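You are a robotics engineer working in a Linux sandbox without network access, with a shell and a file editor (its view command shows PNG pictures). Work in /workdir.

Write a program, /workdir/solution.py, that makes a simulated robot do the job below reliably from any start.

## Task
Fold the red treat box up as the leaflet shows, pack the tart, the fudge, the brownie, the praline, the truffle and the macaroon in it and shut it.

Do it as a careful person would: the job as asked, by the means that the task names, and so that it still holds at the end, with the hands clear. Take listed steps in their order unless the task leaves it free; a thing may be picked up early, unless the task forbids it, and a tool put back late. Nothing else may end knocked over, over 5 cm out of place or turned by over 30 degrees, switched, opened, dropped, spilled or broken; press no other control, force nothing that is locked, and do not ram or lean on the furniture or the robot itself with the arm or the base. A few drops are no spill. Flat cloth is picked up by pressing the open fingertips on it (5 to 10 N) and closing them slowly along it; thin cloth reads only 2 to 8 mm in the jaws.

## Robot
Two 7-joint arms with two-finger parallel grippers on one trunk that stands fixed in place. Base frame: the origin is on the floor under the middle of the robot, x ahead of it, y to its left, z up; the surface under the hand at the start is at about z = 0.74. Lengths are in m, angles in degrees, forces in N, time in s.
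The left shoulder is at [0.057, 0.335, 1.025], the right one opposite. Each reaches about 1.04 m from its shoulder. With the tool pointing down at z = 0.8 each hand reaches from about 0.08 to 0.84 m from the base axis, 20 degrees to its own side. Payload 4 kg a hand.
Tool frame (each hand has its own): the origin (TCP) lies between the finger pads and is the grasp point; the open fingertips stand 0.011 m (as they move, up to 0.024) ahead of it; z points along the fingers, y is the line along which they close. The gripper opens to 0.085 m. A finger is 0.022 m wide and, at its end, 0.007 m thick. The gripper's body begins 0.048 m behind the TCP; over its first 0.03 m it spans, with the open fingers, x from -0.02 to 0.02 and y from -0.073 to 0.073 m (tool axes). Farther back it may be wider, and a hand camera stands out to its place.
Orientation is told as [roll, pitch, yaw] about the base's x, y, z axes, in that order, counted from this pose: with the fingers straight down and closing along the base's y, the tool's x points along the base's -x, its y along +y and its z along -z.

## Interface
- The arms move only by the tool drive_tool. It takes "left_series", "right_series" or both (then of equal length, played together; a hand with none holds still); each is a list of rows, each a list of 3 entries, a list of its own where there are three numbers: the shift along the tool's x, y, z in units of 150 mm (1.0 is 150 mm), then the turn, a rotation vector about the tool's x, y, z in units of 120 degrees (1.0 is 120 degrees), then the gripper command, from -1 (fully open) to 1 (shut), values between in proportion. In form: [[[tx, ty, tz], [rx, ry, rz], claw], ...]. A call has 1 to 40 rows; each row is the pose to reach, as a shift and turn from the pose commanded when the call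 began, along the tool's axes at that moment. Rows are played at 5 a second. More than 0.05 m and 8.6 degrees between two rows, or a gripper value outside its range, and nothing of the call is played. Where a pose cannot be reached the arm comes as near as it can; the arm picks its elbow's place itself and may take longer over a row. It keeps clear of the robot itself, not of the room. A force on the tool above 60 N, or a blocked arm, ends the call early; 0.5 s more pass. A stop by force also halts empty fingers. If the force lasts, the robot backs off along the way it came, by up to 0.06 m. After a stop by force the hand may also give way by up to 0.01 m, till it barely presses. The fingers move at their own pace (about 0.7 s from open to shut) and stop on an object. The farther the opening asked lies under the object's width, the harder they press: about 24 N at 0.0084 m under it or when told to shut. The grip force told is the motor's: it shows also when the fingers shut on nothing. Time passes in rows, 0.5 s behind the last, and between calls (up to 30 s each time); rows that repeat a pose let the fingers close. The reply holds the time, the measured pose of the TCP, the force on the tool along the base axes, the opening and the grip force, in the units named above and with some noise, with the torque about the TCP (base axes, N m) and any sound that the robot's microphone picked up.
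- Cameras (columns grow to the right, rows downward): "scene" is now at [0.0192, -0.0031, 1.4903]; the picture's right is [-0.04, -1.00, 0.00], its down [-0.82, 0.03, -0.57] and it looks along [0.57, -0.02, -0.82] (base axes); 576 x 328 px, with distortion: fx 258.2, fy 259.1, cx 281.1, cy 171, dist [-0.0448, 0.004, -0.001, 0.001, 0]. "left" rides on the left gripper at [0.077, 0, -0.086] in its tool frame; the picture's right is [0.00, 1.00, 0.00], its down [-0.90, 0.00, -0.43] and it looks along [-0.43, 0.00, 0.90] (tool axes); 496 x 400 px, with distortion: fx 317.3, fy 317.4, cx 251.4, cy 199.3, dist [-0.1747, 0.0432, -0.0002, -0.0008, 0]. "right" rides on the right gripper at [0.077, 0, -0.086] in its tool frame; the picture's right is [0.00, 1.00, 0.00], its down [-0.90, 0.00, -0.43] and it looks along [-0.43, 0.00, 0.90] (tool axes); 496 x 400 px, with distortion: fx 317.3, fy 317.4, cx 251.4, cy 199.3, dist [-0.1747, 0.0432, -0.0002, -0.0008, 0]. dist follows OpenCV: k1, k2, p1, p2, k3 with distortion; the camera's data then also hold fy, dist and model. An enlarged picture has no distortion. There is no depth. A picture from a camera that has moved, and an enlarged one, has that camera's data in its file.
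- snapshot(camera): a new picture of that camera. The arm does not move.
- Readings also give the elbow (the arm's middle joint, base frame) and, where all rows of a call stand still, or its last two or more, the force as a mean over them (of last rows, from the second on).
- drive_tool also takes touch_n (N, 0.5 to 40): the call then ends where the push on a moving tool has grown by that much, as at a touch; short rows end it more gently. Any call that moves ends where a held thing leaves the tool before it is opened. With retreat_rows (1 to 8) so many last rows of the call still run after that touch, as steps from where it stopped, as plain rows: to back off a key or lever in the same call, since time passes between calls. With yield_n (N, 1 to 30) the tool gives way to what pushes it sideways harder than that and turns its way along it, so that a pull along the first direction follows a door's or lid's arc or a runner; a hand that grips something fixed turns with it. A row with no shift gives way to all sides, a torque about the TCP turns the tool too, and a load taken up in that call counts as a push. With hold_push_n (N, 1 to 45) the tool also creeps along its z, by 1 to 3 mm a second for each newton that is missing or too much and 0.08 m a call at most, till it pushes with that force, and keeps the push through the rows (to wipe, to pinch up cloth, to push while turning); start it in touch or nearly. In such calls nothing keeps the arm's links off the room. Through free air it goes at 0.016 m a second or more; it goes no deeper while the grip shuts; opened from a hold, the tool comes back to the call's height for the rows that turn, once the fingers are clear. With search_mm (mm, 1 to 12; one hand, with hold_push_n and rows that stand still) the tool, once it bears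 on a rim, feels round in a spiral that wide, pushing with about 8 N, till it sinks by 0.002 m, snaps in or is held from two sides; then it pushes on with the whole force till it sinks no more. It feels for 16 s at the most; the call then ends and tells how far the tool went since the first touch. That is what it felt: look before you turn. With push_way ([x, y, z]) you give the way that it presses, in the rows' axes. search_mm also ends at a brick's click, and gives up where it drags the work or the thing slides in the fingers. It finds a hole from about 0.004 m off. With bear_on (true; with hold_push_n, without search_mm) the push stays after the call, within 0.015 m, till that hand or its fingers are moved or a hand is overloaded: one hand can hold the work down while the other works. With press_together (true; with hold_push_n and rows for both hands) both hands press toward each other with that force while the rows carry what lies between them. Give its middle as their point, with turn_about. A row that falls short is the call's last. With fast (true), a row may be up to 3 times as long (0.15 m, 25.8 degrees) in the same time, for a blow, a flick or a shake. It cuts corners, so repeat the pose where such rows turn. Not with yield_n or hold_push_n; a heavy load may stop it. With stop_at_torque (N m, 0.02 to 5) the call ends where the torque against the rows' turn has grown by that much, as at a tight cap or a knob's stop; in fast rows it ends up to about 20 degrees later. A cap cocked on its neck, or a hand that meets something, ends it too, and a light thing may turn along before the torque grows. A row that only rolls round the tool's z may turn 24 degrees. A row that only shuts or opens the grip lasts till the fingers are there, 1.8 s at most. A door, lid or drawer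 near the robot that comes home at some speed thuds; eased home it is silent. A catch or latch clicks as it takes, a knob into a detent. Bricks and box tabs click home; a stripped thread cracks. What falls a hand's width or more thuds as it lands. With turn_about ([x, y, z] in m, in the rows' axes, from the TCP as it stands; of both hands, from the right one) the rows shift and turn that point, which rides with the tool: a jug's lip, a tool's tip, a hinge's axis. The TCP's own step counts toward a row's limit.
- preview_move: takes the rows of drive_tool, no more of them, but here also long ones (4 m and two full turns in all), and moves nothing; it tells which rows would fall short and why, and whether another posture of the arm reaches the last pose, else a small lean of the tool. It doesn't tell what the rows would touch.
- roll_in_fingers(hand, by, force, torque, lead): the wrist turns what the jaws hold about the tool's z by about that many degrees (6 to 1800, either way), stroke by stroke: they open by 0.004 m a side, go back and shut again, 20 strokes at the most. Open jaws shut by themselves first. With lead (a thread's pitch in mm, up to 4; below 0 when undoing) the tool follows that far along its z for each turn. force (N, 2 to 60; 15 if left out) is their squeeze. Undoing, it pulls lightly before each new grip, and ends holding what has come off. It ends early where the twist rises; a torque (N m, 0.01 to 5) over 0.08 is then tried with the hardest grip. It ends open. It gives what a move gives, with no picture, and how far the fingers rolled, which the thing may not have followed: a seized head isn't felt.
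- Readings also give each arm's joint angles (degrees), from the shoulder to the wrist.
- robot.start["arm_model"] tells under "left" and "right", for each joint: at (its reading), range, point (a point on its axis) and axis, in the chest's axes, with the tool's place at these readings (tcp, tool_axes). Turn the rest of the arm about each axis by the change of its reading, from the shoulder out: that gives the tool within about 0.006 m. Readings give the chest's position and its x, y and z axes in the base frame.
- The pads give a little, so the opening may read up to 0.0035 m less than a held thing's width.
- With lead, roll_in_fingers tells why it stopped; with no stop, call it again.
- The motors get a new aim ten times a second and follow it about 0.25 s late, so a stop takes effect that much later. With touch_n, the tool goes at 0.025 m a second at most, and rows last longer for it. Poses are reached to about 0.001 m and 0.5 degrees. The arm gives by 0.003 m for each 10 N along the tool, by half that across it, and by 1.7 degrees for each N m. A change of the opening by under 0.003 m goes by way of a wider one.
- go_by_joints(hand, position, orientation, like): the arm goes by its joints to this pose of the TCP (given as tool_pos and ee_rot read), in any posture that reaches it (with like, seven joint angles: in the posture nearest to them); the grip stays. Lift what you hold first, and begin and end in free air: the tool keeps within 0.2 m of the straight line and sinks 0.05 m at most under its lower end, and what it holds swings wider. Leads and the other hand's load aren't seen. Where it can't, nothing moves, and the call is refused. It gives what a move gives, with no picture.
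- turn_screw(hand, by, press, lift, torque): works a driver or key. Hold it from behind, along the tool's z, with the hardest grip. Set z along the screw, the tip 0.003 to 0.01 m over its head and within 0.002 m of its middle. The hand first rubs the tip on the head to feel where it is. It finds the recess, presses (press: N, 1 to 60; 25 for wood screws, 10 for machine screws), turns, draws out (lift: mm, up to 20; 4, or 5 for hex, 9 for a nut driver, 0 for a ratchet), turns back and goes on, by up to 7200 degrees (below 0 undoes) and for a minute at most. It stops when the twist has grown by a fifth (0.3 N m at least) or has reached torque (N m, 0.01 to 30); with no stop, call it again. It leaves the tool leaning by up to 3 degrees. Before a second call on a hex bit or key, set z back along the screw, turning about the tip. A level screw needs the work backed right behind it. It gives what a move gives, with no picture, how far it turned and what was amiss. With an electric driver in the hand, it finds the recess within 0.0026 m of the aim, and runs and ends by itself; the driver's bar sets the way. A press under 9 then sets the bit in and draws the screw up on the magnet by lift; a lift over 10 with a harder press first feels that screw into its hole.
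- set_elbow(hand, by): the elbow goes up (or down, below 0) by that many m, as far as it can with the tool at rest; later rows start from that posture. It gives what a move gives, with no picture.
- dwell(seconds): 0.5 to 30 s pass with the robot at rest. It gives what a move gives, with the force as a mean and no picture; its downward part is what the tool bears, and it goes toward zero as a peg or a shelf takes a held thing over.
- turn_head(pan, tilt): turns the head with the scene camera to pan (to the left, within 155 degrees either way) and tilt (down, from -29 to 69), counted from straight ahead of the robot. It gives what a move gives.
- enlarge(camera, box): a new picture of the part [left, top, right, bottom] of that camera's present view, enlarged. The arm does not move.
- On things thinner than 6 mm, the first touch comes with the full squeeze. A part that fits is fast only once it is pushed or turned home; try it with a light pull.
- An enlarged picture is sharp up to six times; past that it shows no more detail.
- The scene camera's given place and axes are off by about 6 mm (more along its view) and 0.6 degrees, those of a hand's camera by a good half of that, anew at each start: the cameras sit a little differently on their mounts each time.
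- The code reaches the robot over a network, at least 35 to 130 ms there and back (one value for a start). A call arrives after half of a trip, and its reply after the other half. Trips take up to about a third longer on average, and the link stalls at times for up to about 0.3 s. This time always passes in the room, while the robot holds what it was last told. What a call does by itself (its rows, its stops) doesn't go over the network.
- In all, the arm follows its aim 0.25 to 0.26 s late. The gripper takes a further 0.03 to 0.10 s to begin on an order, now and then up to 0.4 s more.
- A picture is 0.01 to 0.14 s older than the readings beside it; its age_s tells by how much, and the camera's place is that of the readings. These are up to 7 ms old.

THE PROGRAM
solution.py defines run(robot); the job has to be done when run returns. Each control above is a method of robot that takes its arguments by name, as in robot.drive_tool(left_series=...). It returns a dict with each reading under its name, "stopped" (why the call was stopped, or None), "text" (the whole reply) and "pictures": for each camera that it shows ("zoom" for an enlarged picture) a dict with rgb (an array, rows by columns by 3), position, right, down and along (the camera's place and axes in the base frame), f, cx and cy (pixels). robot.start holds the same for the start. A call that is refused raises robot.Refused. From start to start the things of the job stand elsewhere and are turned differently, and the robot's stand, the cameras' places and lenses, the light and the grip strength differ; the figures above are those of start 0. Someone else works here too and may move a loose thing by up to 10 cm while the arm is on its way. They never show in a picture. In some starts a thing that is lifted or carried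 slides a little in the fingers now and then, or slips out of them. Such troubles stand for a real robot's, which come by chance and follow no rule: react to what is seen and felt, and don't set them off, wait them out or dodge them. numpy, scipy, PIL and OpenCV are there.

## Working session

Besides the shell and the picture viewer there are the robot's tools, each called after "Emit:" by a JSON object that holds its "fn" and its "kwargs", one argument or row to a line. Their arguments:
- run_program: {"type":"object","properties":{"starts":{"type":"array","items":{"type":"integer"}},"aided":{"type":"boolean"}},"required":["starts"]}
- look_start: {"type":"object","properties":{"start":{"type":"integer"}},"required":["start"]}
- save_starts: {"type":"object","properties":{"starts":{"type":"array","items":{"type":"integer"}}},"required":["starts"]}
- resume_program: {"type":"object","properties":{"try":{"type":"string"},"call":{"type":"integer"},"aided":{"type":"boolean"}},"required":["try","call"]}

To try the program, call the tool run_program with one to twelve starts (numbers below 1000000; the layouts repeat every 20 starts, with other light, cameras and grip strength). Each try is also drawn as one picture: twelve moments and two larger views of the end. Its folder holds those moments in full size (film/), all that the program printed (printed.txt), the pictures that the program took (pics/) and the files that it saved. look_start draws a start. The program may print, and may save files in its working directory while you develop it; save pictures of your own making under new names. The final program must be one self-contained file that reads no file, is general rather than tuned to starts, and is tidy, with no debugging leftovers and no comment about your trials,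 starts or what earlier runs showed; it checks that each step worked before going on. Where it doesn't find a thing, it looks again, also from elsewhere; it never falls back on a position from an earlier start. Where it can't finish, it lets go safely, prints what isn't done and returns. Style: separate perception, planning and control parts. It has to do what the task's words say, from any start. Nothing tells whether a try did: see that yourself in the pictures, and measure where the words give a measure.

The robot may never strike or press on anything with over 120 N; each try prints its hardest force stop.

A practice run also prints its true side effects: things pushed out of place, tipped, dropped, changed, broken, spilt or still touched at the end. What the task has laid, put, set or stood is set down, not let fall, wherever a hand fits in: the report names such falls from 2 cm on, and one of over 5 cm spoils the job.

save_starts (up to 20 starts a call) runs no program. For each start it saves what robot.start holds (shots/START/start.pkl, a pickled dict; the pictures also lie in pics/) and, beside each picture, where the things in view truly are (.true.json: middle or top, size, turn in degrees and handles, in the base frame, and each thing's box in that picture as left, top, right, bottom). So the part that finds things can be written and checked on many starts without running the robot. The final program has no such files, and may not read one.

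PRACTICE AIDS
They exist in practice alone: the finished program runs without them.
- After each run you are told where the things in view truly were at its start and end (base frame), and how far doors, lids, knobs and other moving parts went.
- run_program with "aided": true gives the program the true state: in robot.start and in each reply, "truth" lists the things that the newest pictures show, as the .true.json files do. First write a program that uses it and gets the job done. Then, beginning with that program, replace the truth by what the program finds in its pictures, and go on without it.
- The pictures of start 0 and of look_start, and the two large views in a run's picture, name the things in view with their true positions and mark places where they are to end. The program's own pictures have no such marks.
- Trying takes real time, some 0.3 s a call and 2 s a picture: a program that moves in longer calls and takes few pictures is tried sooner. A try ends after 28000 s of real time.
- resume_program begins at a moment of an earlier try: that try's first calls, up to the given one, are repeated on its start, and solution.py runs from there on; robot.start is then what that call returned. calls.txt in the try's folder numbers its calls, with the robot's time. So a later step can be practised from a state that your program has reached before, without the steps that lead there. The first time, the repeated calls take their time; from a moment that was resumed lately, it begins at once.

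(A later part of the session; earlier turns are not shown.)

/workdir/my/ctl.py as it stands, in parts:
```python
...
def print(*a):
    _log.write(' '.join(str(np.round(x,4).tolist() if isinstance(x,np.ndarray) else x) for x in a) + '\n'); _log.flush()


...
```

```bash
cd /workdir; cat > my/t33.py <<'E'
import glob, re, sys, collections
T = collections.defaultdict(list)
for r in sys.argv[1:]:
  for d in sorted(glob.glob(f'/workdir/runs/{r}_start*')):
    name = None; seq = []
    for l in open(d + '/log.txt'):
        m = re.match(r'NOTE pick (\w+)', l)
        if m: name = m[1]; seq = []; T[name].append(seq)
        m = re.match(r'  (pick|carry_in) #.*? L\(.*?\)F\(.*?\)w([\d.]+)g(-?\d+)', l)
        if m and name and float(m[2]) < 49.5 and (m[1] == 'carry_in' or int(m[3]) > 0 or float(m[2]) < 46): seq.append(f'{m[2]}/{m[3]}')
for n, ss in T.items(): print(n, ' | '.join(' '.join(s) for s in ss))
E
python3 my/t33.py 061 062
cat > solution.py <<'E'
def run(robot):
    def grip(*os):
        r = robot.drive_tool(left_series=[[[0,0,0],[0,0,0],1-2*o/85] for o in os])
        return r
    for o in (42.5, 42, 41.5, 41, 40.5, 40, 39.5, 39, 38.5, 38, 37.5, 37, 36.5, 36, 35):
        grip(56, 56, 56)
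        r = grip(o, o, o, o)
        print(o, r['left_gripper_width'], r['left_grip_force'], r['stopped'] and r['stopped'][:60])
        if r['stopped']: break
E
```

```text
tart 43.0/1 43.0/1 | 43.1/1 43.1/1 | 43.9/2 43.9/1 | 43.3/2 43.3/2 | 43.4/2 43.4/2 | 43.7/1 43.7/1 | 43.2/1 41.5/2 41.5/2 | 43.3/1 43.3/2 | 43.5/2 43.5/2 | 43.4/2 43.4/2 | 43.0/2 43.0/2 | 43.5/2 43.5/1 | 43.3/2 43.3/2 | 43.2/2 43.2/1 | 42.9/2 42.9/1 | 43.2/2 43.2/1 | 43.0/2 43.0/0 | 43.3/1 43.3/1 | 43.3/2 43.3/1 | 42.9/2 43.1/2 | 43.0/2 43.0/2 | 43.4/2 43.4/2
fudge 34.1/10 34.1/10 | 30.2/0 28.7/0 28.0/0 | 34.0/18 34.0/17 | 33.9/10 33.9/10 | 34.0/10 34.0/11 | 34.0/14 34.0/13 | 33.8/7 33.8/7 | 34.2/9 34.2/10 | 34.1/12 34.1/12 | 34.0/10 34.0/10 | 33.9/14 33.9/14 | 33.9/11 33.9/12 | 34.0/8 34.0/8 | 33.9/12 33.9/12 | 34.3/14 34.3/14 | 34.0/7 34.0/7 | 33.9/13 33.9/13 | 34.0/10 34.0/11 | 34.0/9 34.0/8 | 33.9/6 33.9/6 | 33.9/13 33.9/13 | 33.7/10 33.7/11 | 34.0/12 34.0/12
brownie 38.5/2 38.5/2 | 36.4/2 36.4/3 | 38.9/2 38.9/2 | 38.1/2 37.9/1 | 37.1/2 37.1/2 | 38.9/1 38.9/1 | 38.9/1 36.7/3 36.7/3 | 38.8/2 38.8/1 | 38.4/2 38.4/2 | 37.3/2 37.3/2 | 38.4/2 38.4/1 | 38.8/1 38.8/1 | 38.7/2 38.7/1 | 38.5/2 38.5/2 | 39.1/2 39.1/2 | 38.3/1 37.8/1 | 38.4/1 38.4/1 | 39.4/2 39.4/0 | 38.7/1 37.2/3 37.2/2 | 37.1/3 37.1/2 | 36.6/2 36.6/2 | 39.3/0 35.9/2 35.9/2
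praline 47.9/13 47.9/13 | 47.1/15 47.1/15 | 47.6/10 46.9/8 | 47.4/10 47.4/10 | 47.6/14 47.6/13 | 47.8/8 47.8/8 | 47.7/11 47.7/12 | 46.8/9 46.8/9 | 46.6/7 46.6/8 | 47.7/13 47.7/13 | 47.5/11 47.5/10 | 47.9/7 47.9/8 | 47.5/12 47.5/12 | 47.6/14 47.6/14 | 47.5/7 47.5/8 | 48.1/15 48.1/15 | 46.9/8 46.9/8 | 46.7/6 46.7/6 | 46.8/6 46.8/7 | 47.5/12 47.5/12 | 47.7/10 47.7/11 | 47.8/14 47.8/13
truffle 45.9/0 32.5/9 32.5/9 | 32.5/14 32.5/14 | 29.1/0 27.4/0 26.0/0 | 32.6/7 31.9/7 | 33.0/9 33.0/9 | 32.5/10 32.5/10 | 29.3/0 27.6/0 25.4/0 45.7/0 45.7/0 | 32.4/6 32.4/5 | 45.9/0 32.3/7 32.3/6 | 33.0/9 33.0/9 | 32.4/7 32.4/8 | 32.5/13 32.5/12 | 33.1/10 33.1/10 | 32.8/7 32.8/6 | 32.7/9 32.7/9 | 32.3/13 32.3/12 | 32.7/7 32.7/6 | 32.9/12 32.9/12 | 32.3/8 32.3/7 | 32.9/9 32.1/8 | 32.5/5 32.5/6 | 32.5/9 32.5/9 | 31.9/7 31.9/7 | 32.8/12 32.8/12
macaroon 40.9/12 40.9/12 | 40.2/17 40.1/16 | 41.0/9 41.0/10 | 41.0/9 41.0/9 | 40.8/13 40.8/13 | 40.8/7 40.8/7 | 40.7/9 40.7/9 | 40.4/9 40.4/8 | 40.3/8 40.3/8 | 40.0/10 40.0/9 | 40.1/9 40.1/9 | 40.9/7 40.9/7 | 40.1/6 40.1/6 | 40.5/10 40.5/10 | 40.9/7 40.9/7 | 40.8/12 40.8/12 | 40.7/11 40.7/10 | 40.2/6 40.2/7 | 40.7/7 40.7/7 | 40.7/12 40.7/13 | 40.8/10 40.8/10 | 40.3/11 40.3/11
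```

Emit:
{"fn": "resume_program", "kwargs": {
  "try": "064_start123",
  "call": 281
}}

```text
start 123: the program ran to its end; ended at 490 s after 30 calls; force stops 0; side effects: sweet brownie is still touched; picture: runs/066_start123/film.png
truly, at the start (base frame, m): red treat box middle [0.548, -0.241, 0.741], turned 155.0 degrees; tart middle [0.509, 0.318, 0.749], turned 100.0 degrees; red treat box inside top [0.548, -0.243, 0.743], turned 155.0 degrees; fudge middle [0.434, 0.185, 0.749], turned -109.0 degrees; brownie middle [0.426, 0.322, 0.749], turned 40.0 degrees; praline middle [0.623, 0.183, 0.748], turned 153.0 degrees; truffle middle [0.466, 0.045, 0.753], turned 161.0 degrees; macaroon middle [0.57, 0.085, 0.752], turned -174.0 degrees; red treat box right front ear middle [0.491, -0.08, 0.741], turned to -0.0 degrees (shut 90.0, open 0.0); red treat box right side middle [0.44, -0.191, 0.741], turned to 0.0 degrees (shut 90.0, open 0.0); red treat box front wall middle [0.6, -0.128, 0.741], turned to -0.0 degrees (shut 90.0, open 0.0); red treat box wall top middle [0.613, -0.1, 0.741], turned to -0.0 degrees (shut 90.0, open 0.0); red treat box inner wall middle [0.626, -0.072, 0.741], turned to -0.0 degrees (shut 90.0, open 0.0); red treat box right back ear middle [0.389, -0.303, 0.741], turned to 0.0 degrees (shut 90.0, open 0.0); red treat box back wall middle [0.497, -0.354, 0.741], turned to -0.0 degrees (shut 90.0, open 0.0); red treat box left front ear middle [0.708, -0.179, 0.741], turned to -0.0 degrees (shut 90.0, open 0.0)
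truly, at the end (base frame, m): red treat box middle [0.532, -0.12, 0.741], turned 177.0 degrees; tart middle [0.482, -0.094, 0.752], turned 99.0 degrees; red treat box inside top [0.532, -0.121, 0.743], turned 177.0 degrees; fudge middle [0.479, -0.153, 0.752], turned 177.0 degrees; brownie middle [0.427, 0.321, 0.749], turned 39.0 degrees; praline middle [0.623, 0.183, 0.748], turned 153.0 degrees; truffle middle [0.466, 0.045, 0.753], turned 161.0 degrees; macaroon middle [0.57, 0.085, 0.752], turned -174.0 degrees; red treat box lid flap middle [0.518, -0.4, 0.901], turned to 78.2 degrees (shut 90.0, open 0.0); red treat box lid middle [0.521, -0.335, 0.827], turned to -0.6 degrees (shut 90.0, open 0.0); red treat box left lid wing middle [0.609, -0.33, 0.847], turned to 89.9 degrees (shut 90.0, open 0.0); red treat box right lid wing middle [0.435, -0.321, 0.847], turned to 90.4 degrees (shut 90.0, open 0.0); red treat box back wall middle [0.526, -0.238, 0.758], turned to 36.1 degrees (shut 90.0, open 0.0); red treat box left back ear middle [0.59, -0.218, 0.769], turned to 84.7 degrees (shut 90.0, open 0.0); red treat box right back ear middle [0.464, -0.213, 0.77], turned to 84.2 degrees (shut 90.0, open 0.0); red treat box wall top middle [0.536, -0.026, 0.797], turned to 81.1 degrees (shut 90.0, open 0.0)
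truly, parts that move: red treat box right front ear turns from 90 (shut) to 0 (open) degrees: -0 at the start, -69.6 to 159 on the way, 89.7 at the end; red treat box right side turns from 90 (shut) to 0 (open) degrees: 0 at the start, 0 to 158.6 on the way, 88.7 at the end; red treat box front wall turns from 90 (shut) to 0 (open) degrees: -0 at the start, -0 to 90.5 on the way, 89.6 at the end; red treat box wall top turns from 90 (shut) to 0 (open) degrees: -0 at the start, -0.3 to 96.8 on the way, 81.1 at the end; red treat box inner wall turns from 90 (shut) to 0 (open) degrees: -0 at the start, -0 to 109.2 on the way, 98.1 at the end; red treat box right back ear turns from 90 (shut) to 0 (open) degrees: 0 at the start, -69.6 to 160.8 on the way, 84.2 at the end; red treat box back wall turns from 90 (shut) to 0 (open) degrees: -0 at the start, -0.1 to 90.4 on the way, 36.1 at the end; red treat box left front ear turns from 90 (shut) to 0 (open) degrees: -0 at the start, -71.3 to 162.2 on the way, 89.6 at the end
42.5 0.0425 0.0 None
42 0.0425 0.0 None
41.5 0.0418 1.1 None
41 0.042 0.9 None
40.5 0.0414 1.2 None
40 0.0403 0.3 None
39.5 0.0394 1.4 None
39 0.0384 1.5 None
38.5 0.0387 1.2 None
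38 0.0387 1.7 None
37.5 0.038 2.5 None
37 0.0378 2.4 None
36.5 0.0377 2.8 None
36 0.0372 3.0 None
35 0.036 2.8 None
```

```bash
cd /workdir; cat > solution.py <<'E'
import numpy as np
def reach(o): return float(np.interp(o, [0, 20, 40, 60, 75, 85], [24, 23.6, 22.2, 18.8, 14.8, 11]))
def run(robot):
    t = [robot.start['time']]
    def grip(a, *os):
        r = robot.drive_tool(left_series=[[[0,0,(reach(a)-reach(o))/150],[0,0,0],1-2*o/85] for o in os])
        dt = r['time'] - t[0]; t[0] = r['time']
        return r, f"{r['left_gripper_width']*1000:.1f}/{r['left_grip_force']}/{dt:.1f}s" + ('!' + r['stopped'][11:16] if r['stopped'] else '')
    print(robot.start['left_gripper_width'], robot.start['left_tool_pos'])
    out = []
    for i in range(60):
        r, s = grip(56, 38, 38, 38, 38); out.append(s)
        if r['stopped']: break
        grip(38, 56, 56, 56)
    print(' '.join(out), r['left_tool_pos'])
E
```

```text
(no output)
```

Emit:
{"fn": "resume_program", "kwargs": {
  "try": "064_start123",
  "call": 281
}}

```text
start 123: the program ran to its end; ended at 447 s after 1 calls; force stops 0; side effects: sweet brownie is still touched; picture: runs/067_start123/film.png
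truly, at the start (base frame, m): red treat box middle [0.548, -0.241, 0.741], turned 155.0 degrees; tart middle [0.509, 0.318, 0.749], turned 100.0 degrees; red treat box inside top [0.548, -0.243, 0.743], turned 155.0 degrees; fudge middle [0.434, 0.185, 0.749], turned -109.0 degrees; brownie middle [0.426, 0.322, 0.749], turned 40.0 degrees; praline middle [0.623, 0.183, 0.748], turned 153.0 degrees; truffle middle [0.466, 0.045, 0.753], turned 161.0 degrees; macaroon middle [0.57, 0.085, 0.752], turned -174.0 degrees; red treat box right front ear middle [0.491, -0.08, 0.741], turned to -0.0 degrees (shut 90.0, open 0.0); red treat box right side middle [0.44, -0.191, 0.741], turned to 0.0 degrees (shut 90.0, open 0.0); red treat box front wall middle [0.6, -0.128, 0.741], turned to -0.0 degrees (shut 90.0, open 0.0); red treat box wall top middle [0.613, -0.1, 0.741], turned to -0.0 degrees (shut 90.0, open 0.0); red treat box inner wall middle [0.626, -0.072, 0.741], turned to -0.0 degrees (shut 90.0, open 0.0); red treat box right back ear middle [0.389, -0.303, 0.741], turned to 0.0 degrees (shut 90.0, open 0.0); red treat box back wall middle [0.497, -0.354, 0.741], turned to -0.0 degrees (shut 90.0, open 0.0); red treat box left front ear middle [0.708, -0.179, 0.741], turned to -0.0 degrees (shut 90.0, open 0.0)
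truly, at the end (base frame, m): red treat box middle [0.532, -0.12, 0.741], turned 177.0 degrees; tart middle [0.482, -0.094, 0.752], turned 99.0 degrees; red treat box inside top [0.532, -0.121, 0.743], turned 177.0 degrees; fudge middle [0.479, -0.153, 0.752], turned 177.0 degrees; brownie middle [0.427, 0.321, 0.749], turned 39.0 degrees; praline middle [0.623, 0.183, 0.748], turned 153.0 degrees; truffle middle [0.466, 0.045, 0.753], turned 161.0 degrees; macaroon middle [0.57, 0.085, 0.752], turned -174.0 degrees; red treat box lid flap middle [0.518, -0.4, 0.901], turned to 78.2 degrees (shut 90.0, open 0.0); red treat box lid middle [0.521, -0.335, 0.827], turned to -0.6 degrees (shut 90.0, open 0.0); red treat box left lid wing middle [0.609, -0.33, 0.847], turned to 89.9 degrees (shut 90.0, open 0.0); red treat box right lid wing middle [0.435, -0.321, 0.847], turned to 90.4 degrees (shut 90.0, open 0.0); red treat box back wall middle [0.526, -0.238, 0.758], turned to 36.1 degrees (shut 90.0, open 0.0); red treat box left back ear middle [0.59, -0.218, 0.769], turned to 84.7 degrees (shut 90.0, open 0.0); red treat box right back ear middle [0.464, -0.213, 0.77], turned to 84.2 degrees (shut 90.0, open 0.0); red treat box wall top middle [0.536, -0.026, 0.797], turned to 81.1 degrees (shut 90.0, open 0.0)
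truly, parts that move: red treat box right front ear turns from 90 (shut) to 0 (open) degrees: -0 at the start, -0 to -0 on the way, -0 at the end; red treat box right side turns from 90 (shut) to 0 (open) degrees: 0 at the start, 0 to 0 on the way, 0 at the end; red treat box front wall turns from 90 (shut) to 0 (open) degrees: -0 at the start, -0 to -0 on the way, -0 at the end; red treat box wall top turns from 90 (shut) to 0 (open) degrees: -0 at the start, -0 to 81.1 on the way, 81.1 at the end; red treat box inner wall turns from 90 (shut) to 0 (open) degrees: -0 at the start, -0 to -0 on the way, -0 at the end; red treat box right back ear turns from 90 (shut) to 0 (open) degrees: 0 at the start, 0 to 84.2 on the way, 84.2 at the end; red treat box back wall turns from 90 (shut) to 0 (open) degrees: -0 at the start, -0 to 36.1 on the way, 36.1 at the end; red treat box left front ear turns from 90 (shut) to 0 (open) degrees: -0 at the start, -0 to -0 on the way, -0 at the end
0.0565 [0.4267, 0.3214, 0.762]
38.5/0.6/2.0s!row 4 [0.4267, 0.3214, 0.7659]
```

```bash
cd /workdir; grep -h -A5 "NOTE pick brownie" runs/062_start6[345]/log.txt | grep "pick #" | sed -E 's/ R\(.*\| [^s]*box\([^)]*\)//' | cut -c1-60,200-330; cat > solution.py <<'E'
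import numpy as np
def reach(o): return float(np.interp(o, [0, 20, 40, 60, 75, 85], [24, 23.6, 22.2, 18.8, 14.8, 11]))
def run(robot):
    t = [robot.start['time']]
    def grip(*os, dz=0.0):
        r = robot.drive_tool(left_series=[[[0,0,dz/150],[0,0,0],1-2*o/85] for o in os])
        dt = r['time'] - t[0]; t[0] = r['time']
        return r, f"{r['left_gripper_width']*1000:.1f}/{r['left_grip_force']}/{dt:.1f}" + ('!' + r['stopped'][15:16] if r['stopped'] else '')
    grip(56, dz=-40)
    for name, rows in (('jump', [38]*4), ('one', [38]), ('ramp', [50, 45, 41.5, 38, 38, 38]), ('fine', list(np.linspace(56, 38, 13)) + [38]*2)):
        out = []
        for i in range(25):
            grip(56, 56, 56)
            r, s = grip(*rows); out.append(s)
        print(name, ' '.join(out))
E
```

```text
  pick #282 t450 L(-120,435,72)F(0,-0,-0)w56.5g0 stops so fa
  pick #284 t456 L(-119,434,3)F(-0,-0,-1)w39.4g2 stops so fa
  pick #288 t453 L(69,184,72)F(1,-0,0)w56.5g0 R(-1,-388,59)F
  pick #290 t458 L(69,186,4)F(0,-1,0)w38.7g1 R(-1,-388,59)F(
  pick #291 t460 L(69,185,2)F(-0,-1,-0)w37.2g3 R(-1,-388,59)
  pick #277 t429 L(-43,172,74)F(0,0,-0)w56.6g0 R(-2,-389,60)
  pick #279 t434 L(-42,172,3)F(0,-0,0)w37.1g3 R(-2,-389,60)F
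```

Emit:
{"fn": "resume_program", "kwargs": {
  "try": "064_start123",
  "call": 281
}}

```text
start 123: the program ran to its end; ended at 802 s after 201 calls; force stops 0; side effects: none; picture: runs/068_start123/film.png
truly, at the start (base frame, m): red treat box middle [0.548, -0.241, 0.741], turned 155.0 degrees; tart middle [0.509, 0.318, 0.749], turned 100.0 degrees; red treat box inside top [0.548, -0.243, 0.743], turned 155.0 degrees; fudge middle [0.434, 0.185, 0.749], turned -109.0 degrees; brownie middle [0.426, 0.322, 0.749], turned 40.0 degrees; praline middle [0.623, 0.183, 0.748], turned 153.0 degrees; truffle middle [0.466, 0.045, 0.753], turned 161.0 degrees; macaroon middle [0.57, 0.085, 0.752], turned -174.0 degrees; red treat box right front ear middle [0.491, -0.08, 0.741], turned to -0.0 degrees (shut 90.0, open 0.0); red treat box right side middle [0.44, -0.191, 0.741], turned to 0.0 degrees (shut 90.0, open 0.0); red treat box front wall middle [0.6, -0.128, 0.741], turned to -0.0 degrees (shut 90.0, open 0.0); red treat box wall top middle [0.613, -0.1, 0.741], turned to -0.0 degrees (shut 90.0, open 0.0); red treat box inner wall middle [0.626, -0.072, 0.741], turned to -0.0 degrees (shut 90.0, open 0.0); red treat box right back ear middle [0.389, -0.303, 0.741], turned to 0.0 degrees (shut 90.0, open 0.0); red treat box back wall middle [0.497, -0.354, 0.741], turned to -0.0 degrees (shut 90.0, open 0.0); red treat box left front ear middle [0.708, -0.179, 0.741], turned to -0.0 degrees (shut 90.0, open 0.0)
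truly, at the end (base frame, m): red treat box middle [0.532, -0.12, 0.741], turned 177.0 degrees; tart middle [0.482, -0.094, 0.752], turned 99.0 degrees; red treat box inside top [0.532, -0.121, 0.743], turned 177.0 degrees; fudge middle [0.479, -0.153, 0.752], turned 177.0 degrees; brownie middle [0.426, 0.322, 0.749], turned 40.0 degrees; praline middle [0.623, 0.183, 0.748], turned 153.0 degrees; truffle middle [0.466, 0.045, 0.753], turned 161.0 degrees; macaroon middle [0.57, 0.085, 0.752], turned -174.0 degrees; red treat box lid flap middle [0.518, -0.4, 0.901], turned to 78.2 degrees (shut 90.0, open 0.0); red treat box lid middle [0.521, -0.335, 0.827], turned to -0.6 degrees (shut 90.0, open 0.0); red treat box left lid wing middle [0.609, -0.33, 0.847], turned to 89.9 degrees (shut 90.0, open 0.0); red treat box right lid wing middle [0.435, -0.321, 0.847], turned to 90.4 degrees (shut 90.0, open 0.0); red treat box back wall middle [0.526, -0.238, 0.758], turned to 36.1 degrees (shut 90.0, open 0.0); red treat box left back ear middle [0.59, -0.218, 0.769], turned to 84.7 degrees (shut 90.0, open 0.0); red treat box right back ear middle [0.464, -0.213, 0.77], turned to 84.2 degrees (shut 90.0, open 0.0); red treat box wall top middle [0.536, -0.026, 0.797], turned to 81.1 degrees (shut 90.0, open 0.0)
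truly, parts that move: red treat box right front ear turns from 90 (shut) to 0 (open) degrees: -0 at the start, -0 to -0 on the way, -0 at the end; red treat box right side turns from 90 (shut) to 0 (open) degrees: 0 at the start, 0 to 0 on the way, 0 at the end; red treat box front wall turns from 90 (shut) to 0 (open) degrees: -0 at the start, -0 to -0 on the way, -0 at the end; red treat box wall top turns from 90 (shut) to 0 (open) degrees: -0 at the start, -0 to 81.1 on the way, 81.1 at the end; red treat box inner wall turns from 90 (shut) to 0 (open) degrees: -0 at the start, -0 to -0 on the way, -0 at the end; red treat box right back ear turns from 90 (shut) to 0 (open) degrees: 0 at the start, 0 to 84.2 on the way, 84.2 at the end; red treat box back wall turns from 90 (shut) to 0 (open) degrees: -0 at the start, -0 to 36.1 on the way, 36.1 at the end; red treat box left front ear turns from 90 (shut) to 0 (open) degrees: -0 at the start, -0 to -0 on the way, -0 at the end
jump 38.4/0.0/1.6 38.3/0.1/1.6 38.3/0.0/1.6 38.3/0.0/1.7 38.4/0.0/1.5 38.6/0.0/1.8 38.3/0.1/1.6 38.5/0.1/1.5 38.5/0.0/1.5 38.1/0.1/1.5 38.4/0.1/1.6 38.3/0.1/1.6 38.3/0.0/1.6 38.5/0.0/1.6 38.5/0.0/1.7 38.5/0.1/1.5 38.4/0.1/1.5 38.2/0.0/1.6 38.4/0.1/1.6 38.4/0.0/1.7 38.6/0.0/1.6 38.2/0.1/1.6 38.4/0.1/1.6 38.5/0.0/1.5 38.2/0.1/1.7
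one 38.5/0.1/1.0 38.3/0.1/0.9 38.3/0.1/1.0 38.4/0.0/1.0 38.5/0.1/1.0 38.5/0.1/0.9 38.5/0.2/1.0 38.6/0.0/1.0 38.5/0.1/1.0 38.2/0.1/1.0 38.5/0.0/1.0 38.5/0.1/1.1 38.2/0.1/1.0 38.5/0.1/1.0 38.4/0.0/1.0 38.5/0.0/0.9 38.1/0.0/1.0 38.5/0.0/1.0 38.5/0.2/0.9 38.1/0.1/1.0 38.6/0.0/1.0 38.3/0.1/1.1 38.4/0.0/0.9 38.2/0.0/1.0 38.2/0.1/1.0
ramp 37.9/0.2/2.0 38.1/0.1/2.1 38.5/0.1/1.9 38.2/0.1/1.9 37.5/0.0/2.0 37.6/0.0/1.7 37.9/0.1/2.1 37.7/0.0/2.0 38.5/0.0/2.0 38.0/0.1/2.2 38.1/0.2/1.9 38.4/0.1/2.0 37.8/0.0/1.9 37.4/0.1/1.9 38.3/0.2/2.0 37.8/0.1/2.0 37.6/0.0/1.9 38.1/0.2/2.1 38.4/0.0/2.1 37.7/0.1/2.0 37.7/0.0/2.2 38.3/0.0/2.0 38.1/0.1/2.2 38.4/0.1/2.0 37.9/0.1/1.8
fine 38.2/0.1/4.3 37.4/0.0/4.1 38.2/0.1/4.4 37.4/0.1/4.2 37.5/0.1/4.3 38.5/0.0/3.8 38.4/0.0/4.3 38.2/0.1/3.7 37.3/0.2/4.2 37.4/0.0/4.2 38.2/0.0/3.8 38.4/0.1/4.3 37.9/0.0/3.7 37.5/0.0/4.5 38.5/0.1/3.8 38.3/0.1/3.8 38.5/0.0/4.3 38.7/0.0/4.2 38.4/0.0/3.8 37.5/0.0/4.3 38.4/0.1/4.3 38.4/0.1/4.2 37.7/0.1/4.3 37.9/0.0/3.8 38.4/0.1/3.8
```

```bash
cd /workdir && cp my/solution_063.py solution.py && wc -l solution.py && ls && ls my | head -100
```

```text
1938 solution.py
__pycache__
my
pics
runs
shots
solution.py
src
start0
all.sh
blank.png
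c1.py
cal.pkl
chk.py
ctl.py
e1.py
e2.py
e3.py
e4.py
e5.py
ends.py
extra_drill.py
extra_drop.py
final.py
fk.py
geo.py
lib.py
m1.png
m2.png
mk.sh
mont.py
o1.py
p.sh
q.sh
r.sh
r1.py
r2.py
r3.py
r4.py
r5.py
r6.py
r7.py
reg_new.pkl
reg_old.pkl
solution_063.py
src_047
src_050
src_055
src_058
src_059
src_061
src_062
src_063
steps.py
t1.py
t10.py
t11.py
t12.py
t13.py
t14.py
t15.py
t16.py
t17.py
t18.py
t19.py
t2.py
t20.py
t21.py
t22.py
t23.py
t24.py
t25.py
t29.py
t3.py
t30.py
t31.py
t32.py
t33.py
t4.py
t5.py
t6.py
t7.py
t8.py
t9.py
tp.py
tp2.py
tp3.py
v.py
```

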